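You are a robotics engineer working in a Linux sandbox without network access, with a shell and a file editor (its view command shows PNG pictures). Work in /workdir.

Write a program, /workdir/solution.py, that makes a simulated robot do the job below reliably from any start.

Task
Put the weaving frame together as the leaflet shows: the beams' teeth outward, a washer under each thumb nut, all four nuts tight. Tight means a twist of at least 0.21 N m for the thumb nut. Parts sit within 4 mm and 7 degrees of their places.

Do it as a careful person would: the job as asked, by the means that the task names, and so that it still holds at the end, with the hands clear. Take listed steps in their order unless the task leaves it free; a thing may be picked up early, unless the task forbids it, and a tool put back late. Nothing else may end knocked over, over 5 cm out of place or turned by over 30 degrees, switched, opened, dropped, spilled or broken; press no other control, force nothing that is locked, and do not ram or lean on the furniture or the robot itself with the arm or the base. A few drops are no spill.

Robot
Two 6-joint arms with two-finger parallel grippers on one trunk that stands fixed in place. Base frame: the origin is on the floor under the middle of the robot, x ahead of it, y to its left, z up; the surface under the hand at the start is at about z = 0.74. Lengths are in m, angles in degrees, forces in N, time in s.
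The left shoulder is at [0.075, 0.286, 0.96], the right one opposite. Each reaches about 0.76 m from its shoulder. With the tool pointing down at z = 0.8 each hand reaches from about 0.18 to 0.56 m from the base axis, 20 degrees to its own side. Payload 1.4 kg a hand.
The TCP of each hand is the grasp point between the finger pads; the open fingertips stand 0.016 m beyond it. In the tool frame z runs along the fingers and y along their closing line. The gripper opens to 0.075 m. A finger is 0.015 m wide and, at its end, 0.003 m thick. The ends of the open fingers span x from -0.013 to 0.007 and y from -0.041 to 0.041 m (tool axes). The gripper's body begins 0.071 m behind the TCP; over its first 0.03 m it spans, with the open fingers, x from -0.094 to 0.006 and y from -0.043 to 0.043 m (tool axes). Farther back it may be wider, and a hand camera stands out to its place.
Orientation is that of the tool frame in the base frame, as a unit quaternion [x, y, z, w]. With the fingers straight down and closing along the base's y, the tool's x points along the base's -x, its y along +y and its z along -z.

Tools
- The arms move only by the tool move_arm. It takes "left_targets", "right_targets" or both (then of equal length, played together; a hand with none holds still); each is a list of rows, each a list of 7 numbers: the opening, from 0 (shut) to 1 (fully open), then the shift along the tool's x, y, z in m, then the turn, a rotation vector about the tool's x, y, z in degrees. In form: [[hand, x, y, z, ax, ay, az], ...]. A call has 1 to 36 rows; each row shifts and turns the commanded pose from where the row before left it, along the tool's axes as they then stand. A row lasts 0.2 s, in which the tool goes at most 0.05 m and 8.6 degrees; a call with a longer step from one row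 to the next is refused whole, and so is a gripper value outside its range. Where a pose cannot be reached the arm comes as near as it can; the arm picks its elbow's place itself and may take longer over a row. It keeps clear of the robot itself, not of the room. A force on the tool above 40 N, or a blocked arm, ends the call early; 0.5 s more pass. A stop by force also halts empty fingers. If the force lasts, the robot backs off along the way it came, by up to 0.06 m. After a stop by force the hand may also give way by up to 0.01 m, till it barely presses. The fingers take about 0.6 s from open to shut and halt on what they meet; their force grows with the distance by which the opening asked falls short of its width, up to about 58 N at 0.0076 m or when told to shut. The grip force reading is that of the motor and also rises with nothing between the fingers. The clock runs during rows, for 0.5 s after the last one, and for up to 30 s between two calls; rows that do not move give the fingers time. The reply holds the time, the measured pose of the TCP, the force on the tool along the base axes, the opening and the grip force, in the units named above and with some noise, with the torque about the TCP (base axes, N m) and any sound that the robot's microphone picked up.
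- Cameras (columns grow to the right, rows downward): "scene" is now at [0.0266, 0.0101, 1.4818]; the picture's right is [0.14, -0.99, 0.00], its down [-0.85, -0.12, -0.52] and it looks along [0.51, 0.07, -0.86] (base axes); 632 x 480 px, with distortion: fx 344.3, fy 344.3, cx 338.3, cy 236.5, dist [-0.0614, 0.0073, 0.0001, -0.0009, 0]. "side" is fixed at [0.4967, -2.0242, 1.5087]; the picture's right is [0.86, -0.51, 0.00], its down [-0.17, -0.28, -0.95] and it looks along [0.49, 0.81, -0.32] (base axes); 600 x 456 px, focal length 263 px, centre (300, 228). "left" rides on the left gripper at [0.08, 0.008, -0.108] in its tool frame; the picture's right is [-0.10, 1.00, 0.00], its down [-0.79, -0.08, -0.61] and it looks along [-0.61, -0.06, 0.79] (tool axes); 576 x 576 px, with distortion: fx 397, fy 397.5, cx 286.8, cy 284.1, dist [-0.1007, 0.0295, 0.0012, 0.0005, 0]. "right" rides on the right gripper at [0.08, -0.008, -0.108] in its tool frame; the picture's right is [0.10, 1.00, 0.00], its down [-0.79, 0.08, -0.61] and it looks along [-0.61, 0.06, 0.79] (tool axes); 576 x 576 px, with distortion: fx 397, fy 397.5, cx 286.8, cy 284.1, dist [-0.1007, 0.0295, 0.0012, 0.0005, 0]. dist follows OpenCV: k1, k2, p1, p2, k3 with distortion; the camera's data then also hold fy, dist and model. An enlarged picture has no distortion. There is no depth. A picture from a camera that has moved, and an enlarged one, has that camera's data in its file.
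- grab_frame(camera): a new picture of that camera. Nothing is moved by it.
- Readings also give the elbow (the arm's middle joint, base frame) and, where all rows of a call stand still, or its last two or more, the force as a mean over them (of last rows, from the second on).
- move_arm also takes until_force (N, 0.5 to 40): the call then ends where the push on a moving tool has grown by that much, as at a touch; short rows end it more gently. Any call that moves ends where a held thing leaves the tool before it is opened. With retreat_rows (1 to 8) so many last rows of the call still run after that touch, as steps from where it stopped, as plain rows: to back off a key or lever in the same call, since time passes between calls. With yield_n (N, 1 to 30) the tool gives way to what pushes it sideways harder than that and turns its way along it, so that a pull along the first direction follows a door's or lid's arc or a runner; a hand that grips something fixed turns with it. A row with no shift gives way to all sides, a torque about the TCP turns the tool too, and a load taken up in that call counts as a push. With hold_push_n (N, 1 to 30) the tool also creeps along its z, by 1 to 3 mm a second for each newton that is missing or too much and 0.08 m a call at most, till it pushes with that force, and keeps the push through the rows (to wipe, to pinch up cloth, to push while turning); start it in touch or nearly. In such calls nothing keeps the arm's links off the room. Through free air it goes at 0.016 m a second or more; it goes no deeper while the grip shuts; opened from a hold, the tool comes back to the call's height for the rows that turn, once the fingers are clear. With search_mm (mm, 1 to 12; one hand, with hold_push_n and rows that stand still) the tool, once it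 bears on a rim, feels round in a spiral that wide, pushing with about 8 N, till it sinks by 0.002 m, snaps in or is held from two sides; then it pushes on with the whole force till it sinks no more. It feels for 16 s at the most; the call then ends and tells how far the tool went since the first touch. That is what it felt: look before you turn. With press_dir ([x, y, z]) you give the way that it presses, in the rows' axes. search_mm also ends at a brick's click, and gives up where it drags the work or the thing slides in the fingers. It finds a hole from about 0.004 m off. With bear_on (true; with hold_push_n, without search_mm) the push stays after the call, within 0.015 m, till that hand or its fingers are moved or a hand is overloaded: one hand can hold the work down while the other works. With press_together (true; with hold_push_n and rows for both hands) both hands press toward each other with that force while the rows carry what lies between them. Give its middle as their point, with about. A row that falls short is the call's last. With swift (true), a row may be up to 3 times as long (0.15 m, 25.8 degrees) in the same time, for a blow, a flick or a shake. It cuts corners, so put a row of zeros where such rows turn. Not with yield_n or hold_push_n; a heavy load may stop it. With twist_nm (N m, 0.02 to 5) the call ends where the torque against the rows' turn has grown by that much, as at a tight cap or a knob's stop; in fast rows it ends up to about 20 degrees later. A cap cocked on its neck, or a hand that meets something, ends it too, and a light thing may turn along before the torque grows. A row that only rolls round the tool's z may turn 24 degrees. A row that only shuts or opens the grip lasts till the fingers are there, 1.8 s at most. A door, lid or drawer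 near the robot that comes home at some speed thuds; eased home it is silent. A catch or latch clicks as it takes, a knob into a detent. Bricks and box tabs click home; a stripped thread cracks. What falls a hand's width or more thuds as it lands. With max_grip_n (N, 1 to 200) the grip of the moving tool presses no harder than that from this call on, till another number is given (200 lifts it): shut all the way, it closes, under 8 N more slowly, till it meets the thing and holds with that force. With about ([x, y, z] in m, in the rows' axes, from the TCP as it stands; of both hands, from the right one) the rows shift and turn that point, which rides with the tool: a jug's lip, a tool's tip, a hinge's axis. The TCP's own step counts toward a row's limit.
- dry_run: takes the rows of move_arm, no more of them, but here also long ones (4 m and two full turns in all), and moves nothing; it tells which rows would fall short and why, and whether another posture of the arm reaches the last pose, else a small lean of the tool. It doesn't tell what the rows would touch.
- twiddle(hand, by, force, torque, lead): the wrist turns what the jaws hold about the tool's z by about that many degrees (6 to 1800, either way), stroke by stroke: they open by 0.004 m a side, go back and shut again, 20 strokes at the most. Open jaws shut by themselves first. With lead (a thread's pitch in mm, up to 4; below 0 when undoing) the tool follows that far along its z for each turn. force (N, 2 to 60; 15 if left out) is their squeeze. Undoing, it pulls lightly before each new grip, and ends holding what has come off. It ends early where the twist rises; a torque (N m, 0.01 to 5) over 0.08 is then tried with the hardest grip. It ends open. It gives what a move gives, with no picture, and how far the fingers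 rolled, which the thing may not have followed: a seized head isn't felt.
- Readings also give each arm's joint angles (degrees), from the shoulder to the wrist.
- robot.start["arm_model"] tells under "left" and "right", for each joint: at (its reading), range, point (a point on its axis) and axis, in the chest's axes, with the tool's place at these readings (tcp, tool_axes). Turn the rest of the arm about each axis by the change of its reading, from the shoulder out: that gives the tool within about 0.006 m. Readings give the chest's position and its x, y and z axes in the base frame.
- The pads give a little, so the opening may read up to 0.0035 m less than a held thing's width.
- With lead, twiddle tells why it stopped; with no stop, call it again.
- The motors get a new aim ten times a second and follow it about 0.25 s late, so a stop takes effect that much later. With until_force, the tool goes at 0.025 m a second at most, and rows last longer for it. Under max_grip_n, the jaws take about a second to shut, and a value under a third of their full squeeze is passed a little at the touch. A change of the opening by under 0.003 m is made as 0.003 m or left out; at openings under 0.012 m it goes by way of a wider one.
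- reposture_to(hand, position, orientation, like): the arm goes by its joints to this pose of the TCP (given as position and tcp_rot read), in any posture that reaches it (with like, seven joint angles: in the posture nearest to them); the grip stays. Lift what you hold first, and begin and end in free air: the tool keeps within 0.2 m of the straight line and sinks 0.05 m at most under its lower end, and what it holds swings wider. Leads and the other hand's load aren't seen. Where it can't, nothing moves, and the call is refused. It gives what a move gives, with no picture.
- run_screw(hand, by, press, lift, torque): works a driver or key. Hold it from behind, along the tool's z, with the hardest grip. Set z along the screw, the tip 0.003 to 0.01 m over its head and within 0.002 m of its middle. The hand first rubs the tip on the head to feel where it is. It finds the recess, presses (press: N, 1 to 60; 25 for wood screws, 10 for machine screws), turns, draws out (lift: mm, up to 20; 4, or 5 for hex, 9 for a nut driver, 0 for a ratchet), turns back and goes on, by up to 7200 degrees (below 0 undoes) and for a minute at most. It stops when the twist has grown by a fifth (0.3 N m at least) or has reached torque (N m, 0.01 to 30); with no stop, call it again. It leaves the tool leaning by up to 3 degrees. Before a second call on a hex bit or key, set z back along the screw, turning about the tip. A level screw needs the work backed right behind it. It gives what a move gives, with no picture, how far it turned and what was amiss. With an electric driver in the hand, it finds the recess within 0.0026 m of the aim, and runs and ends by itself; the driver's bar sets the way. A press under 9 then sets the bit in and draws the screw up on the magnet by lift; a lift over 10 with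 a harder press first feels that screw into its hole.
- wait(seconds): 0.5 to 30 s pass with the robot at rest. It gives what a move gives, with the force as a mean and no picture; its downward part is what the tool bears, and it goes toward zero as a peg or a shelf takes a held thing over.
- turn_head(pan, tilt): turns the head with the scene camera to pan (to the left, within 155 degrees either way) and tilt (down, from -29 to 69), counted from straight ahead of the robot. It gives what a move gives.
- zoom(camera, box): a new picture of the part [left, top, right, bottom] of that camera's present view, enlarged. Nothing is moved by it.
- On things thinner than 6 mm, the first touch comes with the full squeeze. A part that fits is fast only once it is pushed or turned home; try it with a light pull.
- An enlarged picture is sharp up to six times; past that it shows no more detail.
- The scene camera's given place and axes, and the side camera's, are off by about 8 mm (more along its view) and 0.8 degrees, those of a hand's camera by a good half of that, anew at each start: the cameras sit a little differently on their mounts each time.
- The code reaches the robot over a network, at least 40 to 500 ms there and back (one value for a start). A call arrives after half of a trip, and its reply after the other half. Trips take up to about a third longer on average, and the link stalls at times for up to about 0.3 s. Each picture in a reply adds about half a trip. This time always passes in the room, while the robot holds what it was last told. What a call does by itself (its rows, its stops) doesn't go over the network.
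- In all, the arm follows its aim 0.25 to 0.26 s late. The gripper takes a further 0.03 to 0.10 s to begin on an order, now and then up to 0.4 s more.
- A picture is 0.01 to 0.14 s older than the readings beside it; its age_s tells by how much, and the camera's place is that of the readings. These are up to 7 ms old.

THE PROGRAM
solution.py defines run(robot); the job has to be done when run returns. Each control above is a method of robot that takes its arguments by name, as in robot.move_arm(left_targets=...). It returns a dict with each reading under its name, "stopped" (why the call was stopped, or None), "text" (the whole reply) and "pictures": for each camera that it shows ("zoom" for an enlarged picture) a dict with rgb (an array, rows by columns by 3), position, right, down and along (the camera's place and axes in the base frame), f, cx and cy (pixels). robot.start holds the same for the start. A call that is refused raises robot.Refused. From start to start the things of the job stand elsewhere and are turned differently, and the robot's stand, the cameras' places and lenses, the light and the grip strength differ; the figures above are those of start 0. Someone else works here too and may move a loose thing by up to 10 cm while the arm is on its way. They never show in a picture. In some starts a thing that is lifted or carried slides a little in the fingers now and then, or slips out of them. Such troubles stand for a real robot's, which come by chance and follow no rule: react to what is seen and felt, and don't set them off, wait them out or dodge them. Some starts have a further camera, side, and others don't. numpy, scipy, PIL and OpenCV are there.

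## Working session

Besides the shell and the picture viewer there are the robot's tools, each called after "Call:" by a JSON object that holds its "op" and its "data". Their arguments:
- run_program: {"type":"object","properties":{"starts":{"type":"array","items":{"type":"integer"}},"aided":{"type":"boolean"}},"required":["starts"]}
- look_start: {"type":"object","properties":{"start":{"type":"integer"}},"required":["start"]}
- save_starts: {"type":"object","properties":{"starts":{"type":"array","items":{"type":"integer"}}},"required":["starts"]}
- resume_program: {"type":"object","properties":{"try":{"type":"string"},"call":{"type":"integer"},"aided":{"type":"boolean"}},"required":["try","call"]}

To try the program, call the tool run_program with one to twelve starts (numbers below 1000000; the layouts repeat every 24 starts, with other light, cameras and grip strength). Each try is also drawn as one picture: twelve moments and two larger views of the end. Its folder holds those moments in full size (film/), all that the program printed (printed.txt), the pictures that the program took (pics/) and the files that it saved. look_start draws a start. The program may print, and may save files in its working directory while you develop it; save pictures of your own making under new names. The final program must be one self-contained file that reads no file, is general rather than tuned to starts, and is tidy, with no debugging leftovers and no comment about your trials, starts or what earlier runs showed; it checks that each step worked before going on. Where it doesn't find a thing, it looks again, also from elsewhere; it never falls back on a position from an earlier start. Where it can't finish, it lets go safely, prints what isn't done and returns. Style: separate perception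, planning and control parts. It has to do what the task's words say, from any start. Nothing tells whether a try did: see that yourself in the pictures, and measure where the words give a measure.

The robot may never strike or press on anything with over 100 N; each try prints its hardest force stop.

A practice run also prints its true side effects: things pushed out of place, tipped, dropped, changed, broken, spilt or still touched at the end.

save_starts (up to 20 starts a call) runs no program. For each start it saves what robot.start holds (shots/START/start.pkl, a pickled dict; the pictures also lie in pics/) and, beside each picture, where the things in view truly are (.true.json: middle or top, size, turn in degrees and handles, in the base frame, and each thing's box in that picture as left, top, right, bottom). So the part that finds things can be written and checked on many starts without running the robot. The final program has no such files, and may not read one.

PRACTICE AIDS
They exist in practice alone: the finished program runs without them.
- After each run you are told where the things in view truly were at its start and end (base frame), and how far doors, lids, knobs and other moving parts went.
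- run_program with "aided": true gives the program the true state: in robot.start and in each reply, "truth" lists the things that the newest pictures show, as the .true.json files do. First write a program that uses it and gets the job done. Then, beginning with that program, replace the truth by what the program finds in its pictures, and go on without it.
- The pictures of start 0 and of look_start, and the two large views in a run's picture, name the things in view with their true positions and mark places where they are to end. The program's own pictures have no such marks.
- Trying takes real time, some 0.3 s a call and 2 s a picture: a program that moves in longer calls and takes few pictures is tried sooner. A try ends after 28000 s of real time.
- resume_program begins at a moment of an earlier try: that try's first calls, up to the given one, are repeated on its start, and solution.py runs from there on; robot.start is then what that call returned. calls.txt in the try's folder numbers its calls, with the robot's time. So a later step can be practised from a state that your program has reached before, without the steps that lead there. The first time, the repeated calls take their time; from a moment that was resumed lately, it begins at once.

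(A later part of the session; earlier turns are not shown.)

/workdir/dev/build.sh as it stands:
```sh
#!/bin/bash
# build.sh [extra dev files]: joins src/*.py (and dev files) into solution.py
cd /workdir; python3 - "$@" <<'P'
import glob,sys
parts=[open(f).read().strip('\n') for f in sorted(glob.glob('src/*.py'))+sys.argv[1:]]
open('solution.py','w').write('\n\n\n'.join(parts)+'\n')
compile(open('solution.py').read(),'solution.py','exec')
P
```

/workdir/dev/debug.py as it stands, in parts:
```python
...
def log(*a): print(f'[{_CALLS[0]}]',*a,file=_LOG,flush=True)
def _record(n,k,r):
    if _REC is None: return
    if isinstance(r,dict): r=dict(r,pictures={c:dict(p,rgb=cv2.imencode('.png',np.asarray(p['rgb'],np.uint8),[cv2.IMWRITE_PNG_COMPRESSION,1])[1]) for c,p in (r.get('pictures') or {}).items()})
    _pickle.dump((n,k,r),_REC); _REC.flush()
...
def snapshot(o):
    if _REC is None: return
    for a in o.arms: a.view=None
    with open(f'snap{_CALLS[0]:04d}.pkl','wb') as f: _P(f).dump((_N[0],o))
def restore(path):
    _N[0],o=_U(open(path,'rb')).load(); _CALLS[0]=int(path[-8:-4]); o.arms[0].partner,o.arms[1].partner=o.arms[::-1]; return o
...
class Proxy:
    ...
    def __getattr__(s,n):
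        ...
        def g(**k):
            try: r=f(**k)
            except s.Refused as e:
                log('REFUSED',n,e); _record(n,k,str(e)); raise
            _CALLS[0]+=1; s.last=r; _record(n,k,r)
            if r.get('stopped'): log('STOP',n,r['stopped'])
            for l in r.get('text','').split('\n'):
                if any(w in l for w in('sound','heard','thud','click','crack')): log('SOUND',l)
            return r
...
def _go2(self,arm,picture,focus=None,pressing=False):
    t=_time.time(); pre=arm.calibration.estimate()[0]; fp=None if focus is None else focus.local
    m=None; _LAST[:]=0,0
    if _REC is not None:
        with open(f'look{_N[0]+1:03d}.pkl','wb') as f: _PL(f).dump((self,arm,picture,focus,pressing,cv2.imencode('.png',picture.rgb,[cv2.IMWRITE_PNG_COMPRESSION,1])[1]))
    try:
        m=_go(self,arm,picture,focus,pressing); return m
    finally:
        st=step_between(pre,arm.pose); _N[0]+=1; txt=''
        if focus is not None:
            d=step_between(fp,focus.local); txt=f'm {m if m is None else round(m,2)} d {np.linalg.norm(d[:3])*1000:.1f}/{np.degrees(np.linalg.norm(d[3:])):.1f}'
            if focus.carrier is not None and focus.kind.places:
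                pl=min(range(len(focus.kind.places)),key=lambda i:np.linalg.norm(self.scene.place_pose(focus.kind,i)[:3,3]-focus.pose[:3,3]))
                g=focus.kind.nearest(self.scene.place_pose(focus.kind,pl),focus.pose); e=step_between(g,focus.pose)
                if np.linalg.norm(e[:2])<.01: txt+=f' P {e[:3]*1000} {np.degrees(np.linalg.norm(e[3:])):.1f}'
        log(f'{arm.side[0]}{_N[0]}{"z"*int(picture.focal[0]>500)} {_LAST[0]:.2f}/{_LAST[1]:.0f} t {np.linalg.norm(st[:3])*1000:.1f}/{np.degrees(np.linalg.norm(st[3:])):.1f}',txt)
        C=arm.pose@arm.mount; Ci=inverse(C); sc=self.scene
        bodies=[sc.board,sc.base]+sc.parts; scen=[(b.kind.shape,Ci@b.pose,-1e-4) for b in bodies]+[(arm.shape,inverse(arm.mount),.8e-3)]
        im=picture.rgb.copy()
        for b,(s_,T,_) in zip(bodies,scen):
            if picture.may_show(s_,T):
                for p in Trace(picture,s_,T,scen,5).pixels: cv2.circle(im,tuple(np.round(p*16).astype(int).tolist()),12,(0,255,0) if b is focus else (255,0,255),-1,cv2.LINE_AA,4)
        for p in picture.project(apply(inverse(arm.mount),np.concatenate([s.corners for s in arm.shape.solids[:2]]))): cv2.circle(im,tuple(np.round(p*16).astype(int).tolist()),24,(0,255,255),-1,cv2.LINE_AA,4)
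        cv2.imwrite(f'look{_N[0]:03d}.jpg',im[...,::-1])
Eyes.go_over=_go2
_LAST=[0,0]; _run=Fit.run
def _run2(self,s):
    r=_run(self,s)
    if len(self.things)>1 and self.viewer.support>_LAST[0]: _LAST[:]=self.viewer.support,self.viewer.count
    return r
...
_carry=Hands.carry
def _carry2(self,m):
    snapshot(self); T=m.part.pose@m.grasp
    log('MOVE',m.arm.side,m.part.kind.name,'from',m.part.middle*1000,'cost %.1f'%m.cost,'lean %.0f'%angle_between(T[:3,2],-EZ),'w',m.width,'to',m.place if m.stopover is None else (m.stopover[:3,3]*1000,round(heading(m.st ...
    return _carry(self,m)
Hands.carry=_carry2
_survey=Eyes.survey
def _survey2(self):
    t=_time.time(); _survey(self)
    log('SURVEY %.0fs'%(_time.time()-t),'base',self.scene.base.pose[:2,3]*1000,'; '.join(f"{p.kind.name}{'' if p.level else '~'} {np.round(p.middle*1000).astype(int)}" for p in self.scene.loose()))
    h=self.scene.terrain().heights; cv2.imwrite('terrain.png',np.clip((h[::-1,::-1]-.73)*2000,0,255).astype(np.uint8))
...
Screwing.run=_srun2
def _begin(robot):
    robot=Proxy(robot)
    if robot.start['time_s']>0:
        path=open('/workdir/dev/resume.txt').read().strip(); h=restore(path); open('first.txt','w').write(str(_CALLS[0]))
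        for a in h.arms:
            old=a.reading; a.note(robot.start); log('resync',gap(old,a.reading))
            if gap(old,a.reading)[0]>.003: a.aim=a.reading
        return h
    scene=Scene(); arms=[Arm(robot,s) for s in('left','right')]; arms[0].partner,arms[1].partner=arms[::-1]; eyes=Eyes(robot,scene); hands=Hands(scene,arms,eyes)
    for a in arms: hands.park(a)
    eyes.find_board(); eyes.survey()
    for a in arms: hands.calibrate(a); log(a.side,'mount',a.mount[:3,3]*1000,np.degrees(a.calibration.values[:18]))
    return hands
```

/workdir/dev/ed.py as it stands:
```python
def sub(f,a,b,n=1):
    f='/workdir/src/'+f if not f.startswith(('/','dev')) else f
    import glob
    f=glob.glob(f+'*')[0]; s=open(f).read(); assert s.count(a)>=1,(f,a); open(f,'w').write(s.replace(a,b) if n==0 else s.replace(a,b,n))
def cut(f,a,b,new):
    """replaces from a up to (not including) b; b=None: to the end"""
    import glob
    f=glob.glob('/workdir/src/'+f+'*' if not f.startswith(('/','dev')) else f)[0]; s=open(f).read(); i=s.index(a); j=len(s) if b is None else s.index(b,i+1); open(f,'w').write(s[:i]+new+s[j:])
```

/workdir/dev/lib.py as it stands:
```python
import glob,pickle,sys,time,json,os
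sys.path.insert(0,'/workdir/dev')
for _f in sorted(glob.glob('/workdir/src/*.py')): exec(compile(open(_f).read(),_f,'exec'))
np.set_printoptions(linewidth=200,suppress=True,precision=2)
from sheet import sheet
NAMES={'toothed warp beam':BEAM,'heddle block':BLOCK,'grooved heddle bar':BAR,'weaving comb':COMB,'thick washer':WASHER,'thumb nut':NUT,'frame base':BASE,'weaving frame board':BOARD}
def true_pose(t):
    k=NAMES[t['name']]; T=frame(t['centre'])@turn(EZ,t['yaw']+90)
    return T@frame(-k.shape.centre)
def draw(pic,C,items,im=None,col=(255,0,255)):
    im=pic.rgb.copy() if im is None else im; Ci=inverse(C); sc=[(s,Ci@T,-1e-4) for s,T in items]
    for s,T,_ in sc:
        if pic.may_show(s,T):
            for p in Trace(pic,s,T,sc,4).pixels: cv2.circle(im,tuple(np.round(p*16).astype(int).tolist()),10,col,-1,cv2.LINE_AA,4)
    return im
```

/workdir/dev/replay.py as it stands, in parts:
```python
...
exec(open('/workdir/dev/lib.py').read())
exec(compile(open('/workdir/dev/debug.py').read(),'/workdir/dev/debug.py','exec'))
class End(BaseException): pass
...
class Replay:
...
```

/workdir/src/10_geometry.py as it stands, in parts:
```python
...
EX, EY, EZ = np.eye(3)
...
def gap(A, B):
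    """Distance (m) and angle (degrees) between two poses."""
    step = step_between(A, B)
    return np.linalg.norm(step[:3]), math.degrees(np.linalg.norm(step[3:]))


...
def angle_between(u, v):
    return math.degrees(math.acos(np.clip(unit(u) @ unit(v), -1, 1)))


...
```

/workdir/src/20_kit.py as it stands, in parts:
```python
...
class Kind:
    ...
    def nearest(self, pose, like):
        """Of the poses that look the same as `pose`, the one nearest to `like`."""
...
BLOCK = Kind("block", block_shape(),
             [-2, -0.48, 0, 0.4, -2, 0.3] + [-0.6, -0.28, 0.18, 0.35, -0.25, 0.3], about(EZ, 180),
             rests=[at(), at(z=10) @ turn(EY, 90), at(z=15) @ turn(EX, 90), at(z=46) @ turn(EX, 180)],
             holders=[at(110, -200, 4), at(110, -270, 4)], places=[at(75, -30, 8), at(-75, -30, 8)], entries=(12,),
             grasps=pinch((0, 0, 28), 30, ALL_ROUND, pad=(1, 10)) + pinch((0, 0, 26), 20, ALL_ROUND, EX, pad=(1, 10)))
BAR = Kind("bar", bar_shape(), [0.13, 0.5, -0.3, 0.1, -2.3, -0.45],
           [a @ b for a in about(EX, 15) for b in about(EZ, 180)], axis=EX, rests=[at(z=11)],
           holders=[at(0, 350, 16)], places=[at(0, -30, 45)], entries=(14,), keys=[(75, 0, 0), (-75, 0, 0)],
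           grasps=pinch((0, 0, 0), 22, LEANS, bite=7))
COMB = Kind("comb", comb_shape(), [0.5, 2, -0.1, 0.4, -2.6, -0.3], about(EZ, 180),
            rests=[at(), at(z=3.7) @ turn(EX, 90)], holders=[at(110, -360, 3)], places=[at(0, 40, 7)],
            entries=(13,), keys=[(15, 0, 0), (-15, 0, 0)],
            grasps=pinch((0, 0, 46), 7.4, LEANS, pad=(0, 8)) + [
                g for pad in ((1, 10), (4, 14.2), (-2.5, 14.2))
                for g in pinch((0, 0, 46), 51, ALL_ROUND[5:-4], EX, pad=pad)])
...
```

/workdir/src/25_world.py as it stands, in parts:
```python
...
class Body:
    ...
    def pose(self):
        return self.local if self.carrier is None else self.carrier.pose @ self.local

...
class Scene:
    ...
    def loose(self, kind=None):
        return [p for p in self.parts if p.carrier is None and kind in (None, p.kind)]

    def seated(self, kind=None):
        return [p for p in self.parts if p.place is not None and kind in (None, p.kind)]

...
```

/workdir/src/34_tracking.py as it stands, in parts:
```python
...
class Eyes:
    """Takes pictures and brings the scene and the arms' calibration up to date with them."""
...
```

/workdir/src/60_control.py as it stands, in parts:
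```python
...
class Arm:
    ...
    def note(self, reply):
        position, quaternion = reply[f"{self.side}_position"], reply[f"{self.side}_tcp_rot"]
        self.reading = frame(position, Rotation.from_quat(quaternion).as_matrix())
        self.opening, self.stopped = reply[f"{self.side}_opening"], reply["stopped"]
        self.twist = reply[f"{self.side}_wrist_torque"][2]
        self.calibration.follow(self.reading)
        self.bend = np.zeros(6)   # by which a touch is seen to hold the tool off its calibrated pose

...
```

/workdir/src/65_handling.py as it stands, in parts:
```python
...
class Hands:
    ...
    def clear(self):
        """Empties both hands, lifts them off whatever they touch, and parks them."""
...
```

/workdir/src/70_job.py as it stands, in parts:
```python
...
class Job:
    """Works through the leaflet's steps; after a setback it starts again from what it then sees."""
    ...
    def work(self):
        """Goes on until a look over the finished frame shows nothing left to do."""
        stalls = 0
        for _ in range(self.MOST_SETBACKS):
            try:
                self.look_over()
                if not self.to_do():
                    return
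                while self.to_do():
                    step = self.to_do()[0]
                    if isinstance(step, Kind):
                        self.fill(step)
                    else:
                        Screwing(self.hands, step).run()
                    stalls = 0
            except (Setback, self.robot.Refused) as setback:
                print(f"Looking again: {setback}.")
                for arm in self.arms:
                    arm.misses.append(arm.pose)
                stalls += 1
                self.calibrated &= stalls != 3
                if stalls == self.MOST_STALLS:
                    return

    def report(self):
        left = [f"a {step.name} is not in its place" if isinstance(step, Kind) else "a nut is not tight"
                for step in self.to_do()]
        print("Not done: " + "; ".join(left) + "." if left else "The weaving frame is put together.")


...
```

```bash
cd /workdir && cat > /tmp/e.py <<'E'
import sys; sys.path.insert(0,'/workdir/dev')
from ed import *
sub('70','except (Setback, self.robot.Refused) as setback:','except (Setback, self.robot.Refused, ValueError, IndexError, cv2.error) as setback:')
sub('dev/debug.py','''    snapshot(self); T=m.part.pose@m.grasp
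''','''    snapshot(self)
    if isinstance(m,Slide):
        log('SLIDE',m.arm.side,m.part.kind.name,m.part.middle*1000,'by',m.shift*1000,'lean %.0f'%angle_between((m.part.pose@m.touch)[:3,2],-EZ)); _carry(self,m); log('slid to',m.part.middle*1000,m.part.level); return
    T=m.part.pose@m.grasp
''')
sub('dev/debug.py',"_LAST=[0,0];","_LAST=[0,0,0,0];")
sub('dev/debug.py',"m=None; _LAST[:]=0,0","m=None; _LAST[:]=0,0,0,0")
sub('dev/debug.py',"_LAST[:]=self.viewer.support,self.viewer.count","_LAST[:]=self.viewer.support,self.viewer.count,self.things[1].presence,self.things[1].count")
sub('dev/debug.py',"{_LAST[0]:.2f}/{_LAST[1]:.0f} t","{_LAST[0]:.2f}/{_LAST[1]:.0f} b{_LAST[2]:.1f}/{_LAST[3]:.0f} t")
sub('dev/debug.py',"""for p in self.scene.loose()))""","""for p in self.scene.loose()),'seated',len(self.scene.seated()))""")
cut('dev/debug.py','def _begin(robot):',None,'''_fa=Eyes.find_again
def _fa2(self,arm,part):
    t=_time.time(); a=part.pose; _fa(self,arm,part); log('FOUND AGAIN %.0f/%.0f'%(gap(a,part.kind.nearest(part.pose,a))[0]*1000,gap(a,part.kind.nearest(part.pose,a))[1]),part.level,'%.0fs'%(_time.time()-t))
Eyes.find_again=_fa2
def print(*a):
    e=_sys.exc_info()
    log('SETBACK' if e[0] else 'PRINT',*a,'<'.join(f.name for f in _tb.extract_tb(e[2])[::-1] if not f.name.startswith('_')) if e[0] else '', f"sim {_ROBOT[0].last['time_s']:.0f}" if _ROBOT[0] and _ROBOT[0].last else '')
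    if e[0] and not issubclass(e[0],Setback): log(_tb.format_exc())
    _sys.stdout.write(' '.join(map(str,a))+'\\n')
_realrun=run
def run(robot):
    robot=Proxy(robot)
    if robot.start['time_s']==0: return _realrun(robot)
    path=open('/workdir/dev/resume.txt').read().strip(); h=restore(path); open('first.txt','w').write(str(_CALLS[0]))
    for a in h.arms:
        old=a.reading; a.note(robot.start); log('resync',gap(old,a.reading))
        if gap(old,a.reading)[0]>.003: a.aim=a.reading
    j=Job.__new__(Job); j.robot,j.scene,j.arms,j.eyes,j.hands,j.calibrated=robot,h.scene,h.arms,h.eyes,h,True
    lo=j.look_over
    def once(): j.look_over=lo
    j.look_over=once; j.work(); h.clear(); j.report()
''')
open('/workdir/dev/x7.py','w').write('''_todo=Job.to_do
Job.to_do=lambda self:[s for s in _todo(self) if s in (BLOCK,BAR,COMB)]
Job.MOST_SETBACKS=4
''')
E
python3 /tmp/e.py && dev/build.sh dev/debug.py dev/x7.py
```

```text
(no output)
```

Call:
{"op": "run_program", "data": {"starts": [0,1,3,7]}}

```text
start 0: the program crashed; ended at 20 s after 15 calls; force stops 0; side effects: none; picture: runs/028_start0/film.png
truly, at the start (base frame, m): toothed warp beam middle [0.51, 0.27, 0.767], turned -90.0 degrees; heddle block middle [0.571, -0.125, 0.768], turned 12.0 degrees; toothed warp beam middle [0.51, 0.34, 0.767], turned -90.0 degrees; heddle block middle [0.408, -0.283, 0.772], turned -116.0 degrees; grooved heddle bar middle [0.574, 0.486, 0.76], turned 134.0 degrees; weaving comb middle [0.62, -0.29, 0.789], turned -90.0 degrees; thick washer middle [0.544, -0.13, 0.759], turned -89.0 degrees; thick washer middle [0.545, -0.185, 0.759], turned -90.0 degrees; thick washer middle [0.545, -0.24, 0.759], turned -90.0 degrees; thick washer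 middle [0.545, -0.295, 0.759], turned -90.0 degrees; thumb nut middle [0.382, -0.163, 0.756], turned -147.0 degrees; thumb nut middle [0.368, -0.107, 0.756], turned -162.0 degrees; thumb nut middle [0.495, -0.203, 0.756], turned -163.0 degrees; thumb nut middle [0.38, -0.226, 0.756], turned -12.0 degrees; frame base middle [0.52, 0.07, 0.776], turned -90.0 degrees; weaving frame board middle [0.51, 0.07, 0.754], turned -90.0 degrees
truly, at the end (base frame, m): toothed warp beam middle [0.51, 0.27, 0.767], turned -90.0 degrees; heddle block middle [0.571, -0.125, 0.768], turned 12.0 degrees; toothed warp beam middle [0.51, 0.34, 0.767], turned -90.0 degrees; heddle block middle [0.408, -0.283, 0.772], turned -116.0 degrees; grooved heddle bar middle [0.574, 0.486, 0.76], turned 134.0 degrees; weaving comb middle [0.62, -0.29, 0.789], turned -90.0 degrees; thick washer middle [0.544, -0.13, 0.759], turned -89.0 degrees; thick washer middle [0.545, -0.185, 0.759], turned -90.0 degrees; thick washer middle [0.545, -0.24, 0.759], turned -90.0 degrees; thick washer middle [0.545, -0.295, 0.759], turned -90.0 degrees; thumb nut middle [0.382, -0.163, 0.756], turned -147.0 degrees; thumb nut middle [0.368, -0.107, 0.756], turned -162.0 degrees; thumb nut middle [0.495, -0.203, 0.756], turned -163.0 degrees; thumb nut middle [0.38, -0.226, 0.756], turned -12.0 degrees
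Traceback (most recent call last):
  File "solution.py", line 2349, in run
    job.work()
    ~~~~~~~~^^
  File "solution.py", line 2321, in work
    self.look_over()
    ~~~~~~~~~~~~~~^^
  File "solution.py", line 2296, in look_over
    self.eyes.survey()
    ~~~~~~~~~~~~~~~~^^
  File "solution.py", line 2442, in _survey2
    log('SURVEY %.0fs'%(_time.time()-t),'base',self.scene.base.pose[:2,3]*1000,'; '.join(f"{p.kind.name}{'' if p.level else '~'} {np.round(p.middle*1000).astype(int)}" for p in self.scene.loose()),'seated',len(self.scene.seated()))
    ~~~^^^^^^^^^^^^^^^^^^^^^^^^^^^^^^^^^^^^^^^^^^^^^^^^^^^^^^^^^^^^^^^^^^^^^^^^^^^^^^^^^^^^^^^^^^^^^^^^^^^^^^^^^^^^^^^^^^^^^^^^^^^^^^^^^^^^^^^^^^^^^^^^^^^^^^^^^^^^^^^^^^^^^^^^^^^^^^^^^^^^^^^^^^^^^^^^^^^^^^^^^^^^^^^^^^^^^^^^^^^^^^^^
  File "solution.py", line 2361, in log
    def log(*a): print(f'[{_CALLS[0]}]',*a,file=_LOG,flush=True)
                 ~~~~~^^^^^^^^^^^^^^^^^^^^^^^^^^^^^^^^^^^^^^^^^^
TypeError: print() got an unexpected keyword argument 'file'

During handling of the above exception, another exception occurred:

Traceback (most recent call last):
  File "solution.py", line 2468, in run
    if robot.start['time_s']==0: return _realrun(robot)
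                                        ~~~~~~~~^^^^^^^
  File "solution.py", line 2353, in run
    job.report()
    ~~~~~~~~~~^^
  File "solution.py", line 2343, in report
    print("Not done: " + "; ".join(left) + "." if left else "The weaving frame is put together.")
    ~~~~~^^^^^^^^^^^^^^^^^^^^^^^^^^^^^^^^^^^^^^^^^^^^^^^^^^^^^^^^^^^^^^^^^^^^^^^^^^^^^^^^^^^^^^^^
  File "solution.py", line 2462, in print
    log('SETBACK' if e[0] else 'PRINT',*a,'<'.join(f.name for f in _tb.extract_tb(e[2])[::-1] if not f.name.startswith('_')) if e[0] else '', f"sim {_ROBOT[0].last['time_s']:.0f}" if _ROBOT[0] and _ROBOT[0].last else '')
                                                                                                                                                     ~~~~~~~~~~~~~~^^^^^^^^^^
KeyError: 'time_s'

start 1: the program crashed; ended at 19 s after 18 calls; force stops 0; side effects: none; picture: runs/028_start1/film.png
truly, at the start (base frame, m): toothed warp beam middle [0.51, 0.37, 0.767], turned -90.0 degrees; heddle block middle [0.649, -0.269, 0.753], turned 146.0 degrees; toothed warp beam middle [0.51, 0.44, 0.767], turned -90.0 degrees; heddle block middle [0.392, -0.155, 0.772], turned -151.0 degrees; grooved heddle bar middle [0.472, 0.586, 0.76], turned 82.0 degrees; weaving comb middle [0.62, -0.19, 0.789], turned -90.0 degrees; thick washer middle [0.545, -0.03, 0.759], turned -90.0 degrees; thick washer middle [0.545, -0.085, 0.759], turned -90.0 degrees; thick washer middle [0.545, -0.14, 0.759], turned -90.0 degrees; thick washer middle [0.545, -0.195, 0.759], turned -90.0 degrees; thumb nut middle [0.436, -0.028, 0.756], turned 9.0 degrees; thumb nut middle [0.489, -0.088, 0.756], turned -177.0 degrees; thumb nut middle [0.484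, -0.214, 0.756], turned -50.0 degrees; thumb nut middle [0.375, -0.235, 0.756], turned 74.0 degrees; frame base middle [0.52, 0.17, 0.776], turned -90.0 degrees; weaving frame board middle [0.51, 0.17, 0.754], turned -90.0 degrees
truly, at the end (base frame, m): toothed warp beam middle [0.51, 0.37, 0.767], turned -90.0 degrees; heddle block middle [0.649, -0.269, 0.753], turned 146.0 degrees; toothed warp beam middle [0.51, 0.44, 0.767], turned -90.0 degrees; heddle block middle [0.392, -0.155, 0.772], turned -151.0 degrees; grooved heddle bar middle [0.472, 0.586, 0.76], turned 82.0 degrees; weaving comb middle [0.62, -0.19, 0.789], turned -90.0 degrees; thick washer middle [0.545, -0.03, 0.759], turned -90.0 degrees; thick washer middle [0.545, -0.085, 0.759], turned -90.0 degrees; thick washer middle [0.545, -0.14, 0.759], turned -90.0 degrees; thick washer middle [0.545, -0.195, 0.759], turned -90.0 degrees; thumb nut middle [0.436, -0.028, 0.756], turned 9.0 degrees; thumb nut middle [0.489, -0.088, 0.756], turned -177.0 degrees; thumb nut middle [0.484, -0.214, 0.756], turned -50.0 degrees; thumb nut middle [0.375, -0.235, 0.756], turned 74.0 degrees
Traceback (most recent call last):
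  File "solution.py", line 2349, in run
    job.work()
    ~~~~~~~~^^
  File "solution.py", line 2321, in work
    self.look_over()
    ~~~~~~~~~~~~~~^^
  File "solution.py", line 2296, in look_over
    self.eyes.survey()
    ~~~~~~~~~~~~~~~~^^
  File "solution.py", line 2442, in _survey2
    log('SURVEY %.0fs'%(_time.time()-t),'base',self.scene.base.pose[:2,3]*1000,'; '.join(f"{p.kind.name}{'' if p.level else '~'} {np.round(p.middle*1000).astype(int)}" for p in self.scene.loose()),'seated',len(self.scene.seated()))
    ~~~^^^^^^^^^^^^^^^^^^^^^^^^^^^^^^^^^^^^^^^^^^^^^^^^^^^^^^^^^^^^^^^^^^^^^^^^^^^^^^^^^^^^^^^^^^^^^^^^^^^^^^^^^^^^^^^^^^^^^^^^^^^^^^^^^^^^^^^^^^^^^^^^^^^^^^^^^^^^^^^^^^^^^^^^^^^^^^^^^^^^^^^^^^^^^^^^^^^^^^^^^^^^^^^^^^^^^^^^^^^^^^^^
  File "solution.py", line 2361, in log
    def log(*a): print(f'[{_CALLS[0]}]',*a,file=_LOG,flush=True)
                 ~~~~~^^^^^^^^^^^^^^^^^^^^^^^^^^^^^^^^^^^^^^^^^^
TypeError: print() got an unexpected keyword argument 'file'

During handling of the above exception, another exception occurred:

Traceback (most recent call last):
  File "solution.py", line 2468, in run
    if robot.start['time_s']==0: return _realrun(robot)
                                        ~~~~~~~~^^^^^^^
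  File "solution.py", line 2353, in run
    job.report()
    ~~~~~~~~~~^^
  File "solution.py", line 2343, in report
    print("Not done: " + "; ".join(left) + "." if left else "The weaving frame is put together.")
    ~~~~~^^^^^^^^^^^^^^^^^^^^^^^^^^^^^^^^^^^^^^^^^^^^^^^^^^^^^^^^^^^^^^^^^^^^^^^^^^^^^^^^^^^^^^^^
  File "solution.py", line 2462, in print
    log('SETBACK' if e[0] else 'PRINT',*a,'<'.join(f.name for f in _tb.extract_tb(e[2])[::-1] if not f.name.startswith('_')) if e[0] else '', f"sim {_ROBOT[0].last['time_s']:.0f}" if _ROBOT[0] and _ROBOT[0].last else '')
                                                                                                                                                     ~~~~~~~~~~~~~~^^^^^^^^^^
KeyError: 'time_s'

start 3: the program crashed; ended at 23 s after 22 calls; force stops 0; side effects: none; picture: runs/028_start3/film.png
truly, at the start (base frame, m): toothed warp beam middle [0.51, 0.32, 0.767], turned -90.0 degrees; heddle block middle [0.571, -0.324, 0.75], turned 126.0 degrees; toothed warp beam middle [0.51, 0.39, 0.767], turned -90.0 degrees; heddle block middle [0.538, -0.288, 0.772], turned -70.0 degrees; grooved heddle bar middle [0.453, 0.516, 0.76], turned -163.0 degrees; weaving comb middle [0.62, -0.24, 0.789], turned -90.0 degrees; thick washer middle [0.545, -0.08, 0.759], turned -90.0 degrees; thick washer middle [0.545, -0.135, 0.759], turned -90.0 degrees; thick washer middle [0.545, -0.19, 0.759], turned -90.0 degrees; thick washer middle [0.545, -0.245, 0.759], turned -90.0 degrees; thumb nut middle [0.393, -0.059, 0.756], turned -111.0 degrees; thumb nut middle [0.456, -0.044, 0.756], turned -88.0 degrees; thumb nut middle [0.402, -0.177, 0.756], turned 66.0 degrees; thumb nut middle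 [0.479, -0.226, 0.756], turned 79.0 degrees; frame base middle [0.52, 0.12, 0.776], turned -90.0 degrees; weaving frame board middle [0.51, 0.12, 0.754], turned -90.0 degrees
truly, at the end (base frame, m): toothed warp beam middle [0.51, 0.32, 0.767], turned -90.0 degrees; heddle block middle [0.571, -0.324, 0.75], turned 126.0 degrees; toothed warp beam middle [0.51, 0.39, 0.767], turned -90.0 degrees; heddle block middle [0.538, -0.288, 0.772], turned -70.0 degrees; grooved heddle bar middle [0.453, 0.516, 0.76], turned -163.0 degrees; weaving comb middle [0.62, -0.24, 0.789], turned -90.0 degrees; thick washer middle [0.545, -0.08, 0.759], turned -90.0 degrees; thick washer middle [0.545, -0.135, 0.759], turned -90.0 degrees; thick washer middle [0.545, -0.19, 0.759], turned -90.0 degrees; thick washer middle [0.545, -0.245, 0.759], turned -90.0 degrees; thumb nut middle [0.393, -0.059, 0.756], turned -111.0 degrees; thumb nut middle [0.456, -0.044, 0.756], turned -88.0 degrees; thumb nut middle [0.402, -0.177, 0.756], turned 66.0 degrees; thumb nut middle [0.479, -0.226, 0.756], turned 79.0 degrees
 call last):
  File "solution.py", line 2349, in run
    job.work()
    ~~~~~~~~^^
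  File "solution.py", line 2321, in work
    self.look_over()
    ~~~~~~~~~~~~~~^^
  File "solution.py", line 2296, in look_over
    self.eyes.survey()
    ~~~~~~~~~~~~~~~~^^
  File "solution.py", line 2442, in _survey2
    log('SURVEY %.0fs'%(_time.time()-t),'base',self.scene.base.pose[:2,3]*1000,'; '.join(f"{p.kind.name}{'' if p.level else '~'} {np.round(p.middle*1000).astype(int)}" for p in self.scene.loose()),'seated',len(self.scene.seated()))
    ~~~^^^^^^^^^^^^^^^^^^^^^^^^^^^^^^^^^^^^^^^^^^^^^^^^^^^^^^^^^^^^^^^^^^^^^^^^^^^^^^^^^^^^^^^^^^^^^^^^^^^^^^^^^^^^^^^^^^^^^^^^^^^^^^^^^^^^^^^^^^^^^^^^^^^^^^^^^^^^^^^^^^^^^^^^^^^^^^^^^^^^^^^^^^^^^^^^^^^^^^^^^^^^^^^^^^^^^^^^^^^^^^^^
  File "solution.py", line 2361, in log
    def log(*a): print(f'[{_CALLS[0]}]',*a,file=_LOG,flush=True)
                 ~~~~~^^^^^^^^^^^^^^^^^^^^^^^^^^^^^^^^^^^^^^^^^^
TypeError: print() got an unexpected keyword argument 'file'

During handling of the above exception, another exception occurred:

Traceback (most recent call last):
  File "solution.py", line 2468, in run
    if robot.start['time_s']==0: return _realrun(robot)
                                        ~~~~~~~~^^^^^^^
  File "solution.py", line 2353, in run
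    job.report()
    ~~~~~~~~~~^^
  File "solution.py", line 2343, in report
    print("Not done: " + "; ".join(left) + "." if left else "The weaving frame is put together.")
    ~~~~~^^^^^^^^^^^^^^^^^^^^^^^^^^^^^^^^^^^^^^^^^^^^^^^^^^^^^^^^^^^^^^^^^^^^^^^^^^^^^^^^^^^^^^^^
  File "solution.py", line 2462, in print
    log('SETBACK' if e[0] else 'PRINT',*a,'<'.join(f.name for f in _tb.extract_tb(e[2])[::-1] if not f.name.startswith('_')) if e[0] else '', f"sim {_ROBOT[0].last['time_s']:.0f}" if _ROBOT[0] and _ROBOT[0].last else '')
    ~~~^^^^^^^^^^^^^^^^^^^^^^^^^^^^^^^^^^^^^^^^^^^^^^^^^^^^^^^^^^^^^^^^^^^^^^^^^^^^^^^^^^^^^^^^^^^^^^^^^^^^^^^^^^^^^^^^^^^^^^^^^^^^^^^^^^^^^^^^^^^^^^^^^^^^^^^^^^^^^^^^^^^^^^^^^^^^^^^^^^^^^^^^^^^^^^^^^^^^^^^^^^^^^^^^^^^^^
  File "solution.py", line 2361, in log
    def log(*a): print(f'[{_CALLS[0]}]',*a,file=_LOG,flush=True)
                 ~~~~~^^^^^^^^^^^^^^^^^^^^^^^^^^^^^^^^^^^^^^^^^^
TypeError: print() got an unexpected keyword argument 'file'

start 7: the program crashed; ended at 17 s after 14 calls; force stops 0; side effects: none; picture: runs/028_start7/film.png
truly, at the start (base frame, m): toothed warp beam middle [0.51, 0.32, 0.767], turned -90.0 degrees; heddle block middle [0.639, -0.025, 0.759], turned -33.0 degrees; toothed warp beam middle [0.51, 0.39, 0.767], turned -90.0 degrees; heddle block middle [0.683, -0.284, 0.753], turned 70.0 degrees; grooved heddle bar middle [0.465, 0.507, 0.76], turned 59.0 degrees; weaving comb middle [0.62, -0.24, 0.789], turned -90.0 degrees; thick washer middle [0.545, -0.08, 0.759], turned -90.0 degrees; thick washer middle [0.545, -0.135, 0.759], turned -90.0 degrees; thick washer middle [0.545, -0.19, 0.759], turned -90.0 degrees; thick washer middle [0.545, -0.245, 0.759], turned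 -90.0 degrees; thumb nut middle [0.523, -0.295, 0.756], turned 25.0 degrees; thumb nut middle [0.395, -0.096, 0.756], turned -38.0 degrees; thumb nut middle [0.372, -0.203, 0.756], turned 115.0 degrees; thumb nut middle [0.401, -0.266, 0.756], turned 79.0 degrees; frame base middle [0.52, 0.12, 0.776], turned -90.0 degrees; weaving frame board middle [0.51, 0.12, 0.754], turned -90.0 degrees
truly, at the end (base frame, m): toothed warp beam middle [0.51, 0.32, 0.767], turned -90.0 degrees; heddle block middle [0.639, -0.025, 0.759], turned -33.0 degrees; toothed warp beam middle [0.51, 0.39, 0.767], turned -90.0 degrees; heddle block middle [0.683, -0.284, 0.753], turned 70.0 degrees; grooved heddle bar middle [0.465, 0.507, 0.76], turned 59.0 degrees; weaving comb middle [0.62, -0.24, 0.789], turned -90.0 degrees; thick washer middle [0.545, -0.08, 0.759], turned -90.0 degrees; thick washer middle [0.545, -0.135, 0.759], turned -90.0 degrees; thick washer middle [0.545, -0.19, 0.759], turned -90.0 degrees; thick washer middle [0.545, -0.245, 0.759], turned -90.0 degrees; thumb nut middle [0.523, -0.295, 0.756], turned 25.0 degrees; thumb nut middle [0.395, -0.096, 0.756], turned -38.0 degrees; thumb nut middle [0.372, -0.203, 0.756], turned 115.0 degrees; thumb nut middle [0.401, -0.266, 0.756], turned 79.0 degrees
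Traceback (most recent call last):
  File "solution.py", line 2349, in run
    job.work()
    ~~~~~~~~^^
  File "solution.py", line 2321, in work
    self.look_over()
    ~~~~~~~~~~~~~~^^
  File "solution.py", line 2296, in look_over
    self.eyes.survey()
    ~~~~~~~~~~~~~~~~^^
  File "solution.py", line 2442, in _survey2
    log('SURVEY %.0fs'%(_time.time()-t),'base',self.scene.base.pose[:2,3]*1000,'; '.join(f"{p.kind.name}{'' if p.level else '~'} {np.round(p.middle*1000).astype(int)}" for p in self.scene.loose()),'seated',len(self.scene.seated()))
    ~~~^^^^^^^^^^^^^^^^^^^^^^^^^^^^^^^^^^^^^^^^^^^^^^^^^^^^^^^^^^^^^^^^^^^^^^^^^^^^^^^^^^^^^^^^^^^^^^^^^^^^^^^^^^^^^^^^^^^^^^^^^^^^^^^^^^^^^^^^^^^^^^^^^^^^^^^^^^^^^^^^^^^^^^^^^^^^^^^^^^^^^^^^^^^^^^^^^^^^^^^^^^^^^^^^^^^^^^^^^^^^^^^^
  File "solution.py", line 2361, in log
    def log(*a): print(f'[{_CALLS[0]}]',*a,file=_LOG,flush=True)
                 ~~~~~^^^^^^^^^^^^^^^^^^^^^^^^^^^^^^^^^^^^^^^^^^
TypeError: print() got an unexpected keyword argument 'file'

During handling of the above exception, another exception occurred:

Traceback (most recent call last):
  File "solution.py", line 2468, in run
    if robot.start['time_s']==0: return _realrun(robot)
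                                        ~~~~~~~~^^^^^^^
  File "solution.py", line 2353, in run
    job.report()
    ~~~~~~~~~~^^
  File "solution.py", line 2343, in report
    print("Not done: " + "; ".join(left) + "." if left else "The weaving frame is put together.")
    ~~~~~^^^^^^^^^^^^^^^^^^^^^^^^^^^^^^^^^^^^^^^^^^^^^^^^^^^^^^^^^^^^^^^^^^^^^^^^^^^^^^^^^^^^^^^^
  File "solution.py", line 2462, in print
    log('SETBACK' if e[0] else 'PRINT',*a,'<'.join(f.name for f in _tb.extract_tb(e[2])[::-1] if not f.name.startswith('_')) if e[0] else '', f"sim {_ROBOT[0].last['time_s']:.0f}" if _ROBOT[0] and _ROBOT[0].last else '')
                                                                                                                                                     ~~~~~~~~~~~~~~^^^^^^^^^^
KeyError: 'time_s'
```

```bash
cd /workdir && cat > /tmp/e.py <<'E'
import sys; sys.path.insert(0,'/workdir/dev')
from ed import *
sub('dev/debug.py',"def log(*a): print(f'[{_CALLS[0]}]',*a,file=_LOG,flush=True)","_print=print; _SIM=[0]\ndef log(*a): _print(f'[{_CALLS[0]}]',*a,file=_LOG,flush=True)")
sub('dev/debug.py',"s.last=r; _record(n,k,r)","s.last=r; _record(n,k,r); _SIM[0]=r.get('time_s',_SIM[0])")
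sub('dev/debug.py',"""f"sim {_ROBOT[0].last['time_s']:.0f}" if _ROBOT[0] and _ROBOT[0].last else '')""","""f"sim {_SIM[0]:.0f} real {_time.time()-_T0:.0f}")""")
E
python3 /tmp/e.py && dev/build.sh dev/debug.py dev/x7.py && cat dev/replay.py dev/rerun.py
```

```text
# usage: exec; replay(run, upto=None) feeds a run's recorded replies to the present code (cwd /tmp/rp)
import glob,pickle,sys,os,time
REPLAY=True
os.makedirs('/tmp/rp',exist_ok=True); os.chdir('/tmp/rp')
for _f in glob.glob('look*'): os.remove(_f)
exec(open('/workdir/dev/lib.py').read())
exec(compile(open('/workdir/dev/debug.py').read(),'/workdir/dev/debug.py','exec'))
class End(BaseException): pass
def rundir(run): return glob.glob(f'/workdir/runs/{run}*')[0]
def records(run):
    f=open(rundir(run)+'/record.pkl','rb'); out=[]
    while True:
        try: out.append(pickle.load(f))
        except EOFError: return out
def thaw(r): return dict(r,pictures={c:dict(p,rgb=cv2.imdecode(p['rgb'],1)) for c,p in r['pictures'].items()})
class Replay:
    class Refused(Exception): pass
    def __init__(s,run,skip=0,upto=10**9):
        s.rec=records(run); s.start=thaw(s.rec[0][2]); s.i=0; s.upto=upto; s.arms=[]; s.moved=None
        try: first=int(open(rundir(run)+'/first.txt').read())
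        except OSError: first=0
        while skip>first: s.i+=1; skip-=isinstance(s.rec[s.i][2],dict)
    def __getattr__(s,n):
        def g(**k):
            s.i+=1
            if n=='move_arm' and s.i<len(s.rec) and s.rec[s.i][0]!=n: s.i-=1; _CALLS[0]-=1; return thaw(s.moved)
            if n=='grab_frame':
                while s.i<len(s.rec) and s.rec[s.i][0]=='move_arm':
                    s.moved=s.rec[s.i][2]; s.i+=1; _CALLS[0]+=1
                    for a in s.arms: a.note(s.moved)
            if s.i<len(s.rec) and s.rec[s.i][0]=='move_arm': s.moved=s.rec[s.i][2]
            if s.i>=len(s.rec) or _CALLS[0]>=s.upto: raise End('end of record')
            m,_,r=s.rec[s.i]
            if m!=n: raise End(f'diverged at {_CALLS[0]+1}: {n} vs {m}')
            if isinstance(r,str): raise s.Refused(r)
            return thaw(r)
        return g
def at_snap(run,call,upto=10**9):
    r=Replay(run,call,upto); Proxy(r); h=restore(f'{rundir(run)}/snap{call:04d}.pkl'); r.arms=h.arms; return h
def at_look(run,n):
    eyes,arm,pic,focus,pressing,png=_U(open(f'{rundir(run)}/look{n:03d}.pkl','rb')).load()
    pic.rgb=cv2.imdecode(png,1); pic.smooth=cv2.GaussianBlur(pic.rgb.astype(np.float32),(0,0),0.7); eyes.scene.surroundings=Terrain(); _N[0]=n-1
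    return eyes,arm,pic,focus,pressing
exec(open('/workdir/dev/replay.py').read()); exec(open('/workdir/dev/main1.py').read())
try: run(Replay(sys.argv[1]))
except End as e: print(e)
```

```bash
cd /workdir && cat > dev/rerun.py <<'E'
exec(open('/workdir/dev/replay.py').read())
try: run(Replay(sys.argv[1]))
except End as e: _print(e)
E
python3 dev/rerun.py 028_start7 2>&1 | tail -5; cat /tmp/rp/log.txt
cat > dev/L <<'E'
#!/bin/bash
# L RUN [grep-pattern]: a run's log, squeezed. Default pattern: the main events
for d in /workdir/runs/$1*; do echo "== $(basename $d)"; grep -E "${2:-MOVE|SLIDE|slid|SETBACK|PRINT|STOP|SOUND|SURVEY|FOUND|SCREW|REFUSED|Error}" $d/log.txt | sed 's/  */ /g; s/\[ /[/g; s/ \]/]/g; s/np.float64//g; s/array//g' | cut -c1-${W:-170}; done
E
cat > dev/R <<'E'
#!/bin/bash
# R RUN FROM TO: the log between two calls
awk -F'[][]' -v a=$2 -v b=$3 '$2>=a && $2<=b' /workdir/runs/$1*/log.txt | sed 's/  */ /g; s/\[ /[/g; s/ \]/]/g; s/np.float64//g; s/array//g' | cut -c1-${W:-170}
E
chmod +x dev/R
```

```text
Not done: a beam is not in its place; a beam is not in its place; a washer is not in its place; a washer is not in its place; a washer is not in its place; a washer is not in its place; a nut is not in its place; a nut is not in its place; a nut is not in its place; a nut is not in its place; a block is not in its place; a block is not in its place; a bar is not in its place; a comb is not in its place.
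end of record
[14] SURVEY 3s base [525.  107.8] beam [516 378 767]; beam [516 308 767]; comb [ 623 -252  789]; bar [471 495 760]; block [643 -38 759]; block~ [ 686 -296  753]; nut [ 399 -108  756]; nut [ 527 -307  756]; nut [ 405 -277  756]; nut [ 376 -214  756]; washer [ 549 -257  759]; washer [ 549 -202  759]; washer [ 549 -147  759]; washer [549 -92 759] seated 0
[14] SETBACK Not done: a beam is not in its place; a beam is not in its place; a washer is not in its place; a washer is not in its place; a washer is not in its place; a washer is not in its place; a nut is not in its place; a nut is not in its place; a nut is not in its place; a nut is not in its place; a block is not in its place; a block is not in its place; a bar is not in its place; a comb is not in its place. g<g<play<follow<travel<bring<calibrate<look_over<work<run sim 14 real 3
[14] Traceback (most recent call last):
  File "/workdir/src/70_job.py", line 85, in run
    job.work()
    ~~~~~~~~^^
  File "/workdir/src/70_job.py", line 57, in work
    self.look_over()
    ~~~~~~~~~~~~~~^^
  File "/workdir/src/70_job.py", line 34, in look_over
    self.hands.calibrate(arm)
    ~~~~~~~~~~~~~~~~~~~~^^^^^
  File "/workdir/src/65_handling.py", line 38, in calibrate
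    self.bring(arm, frame(spot, axes[:3, :3] @ DOWN))
    ~~~~~~~~~~^^^^^^^^^^^^^^^^^^^^^^^^^^^^^^^^^^^^^^^
  File "/workdir/src/65_handling.py", line 21, in bring
    arm.travel(goal, self.scene.terrain())
    ~~~~~~~~~~^^^^^^^^^^^^^^^^^^^^^^^^^^^^
  File "/workdir/src/60_control.py", line 86, in travel
    self.follow(poses, trust=0.8)
    ~~~~~~~~~~~^^^^^^^^^^^^^^^^^^
  File "/workdir/src/60_control.py", line 67, in follow
    self.play(self.rows(poses, step, degrees), trust, **options)
    ~~~~~~~~~^^^^^^^^^^^^^^^^^^^^^^^^^^^^^^^^^^^^^^^^^^^^^^^^^^^
  File "/workdir/dev/debug.py", line 95, in _play2
    _play(self,rows,trust,**k)
    ~~~~~^^^^^^^^^^^^^^^^^^^^^
  File "/workdir/src/60_control.py", line 58, in play
    reply = self.robot.move_arm(**{f"{self.side}_targets": rows[first:first + 36]}, **options)
  File "/workdir/dev/debug.py", line 37, in g
    try: r=f(**k)
           ~^^^^^
  File "<string>", line 32, in g
End: end of record
```

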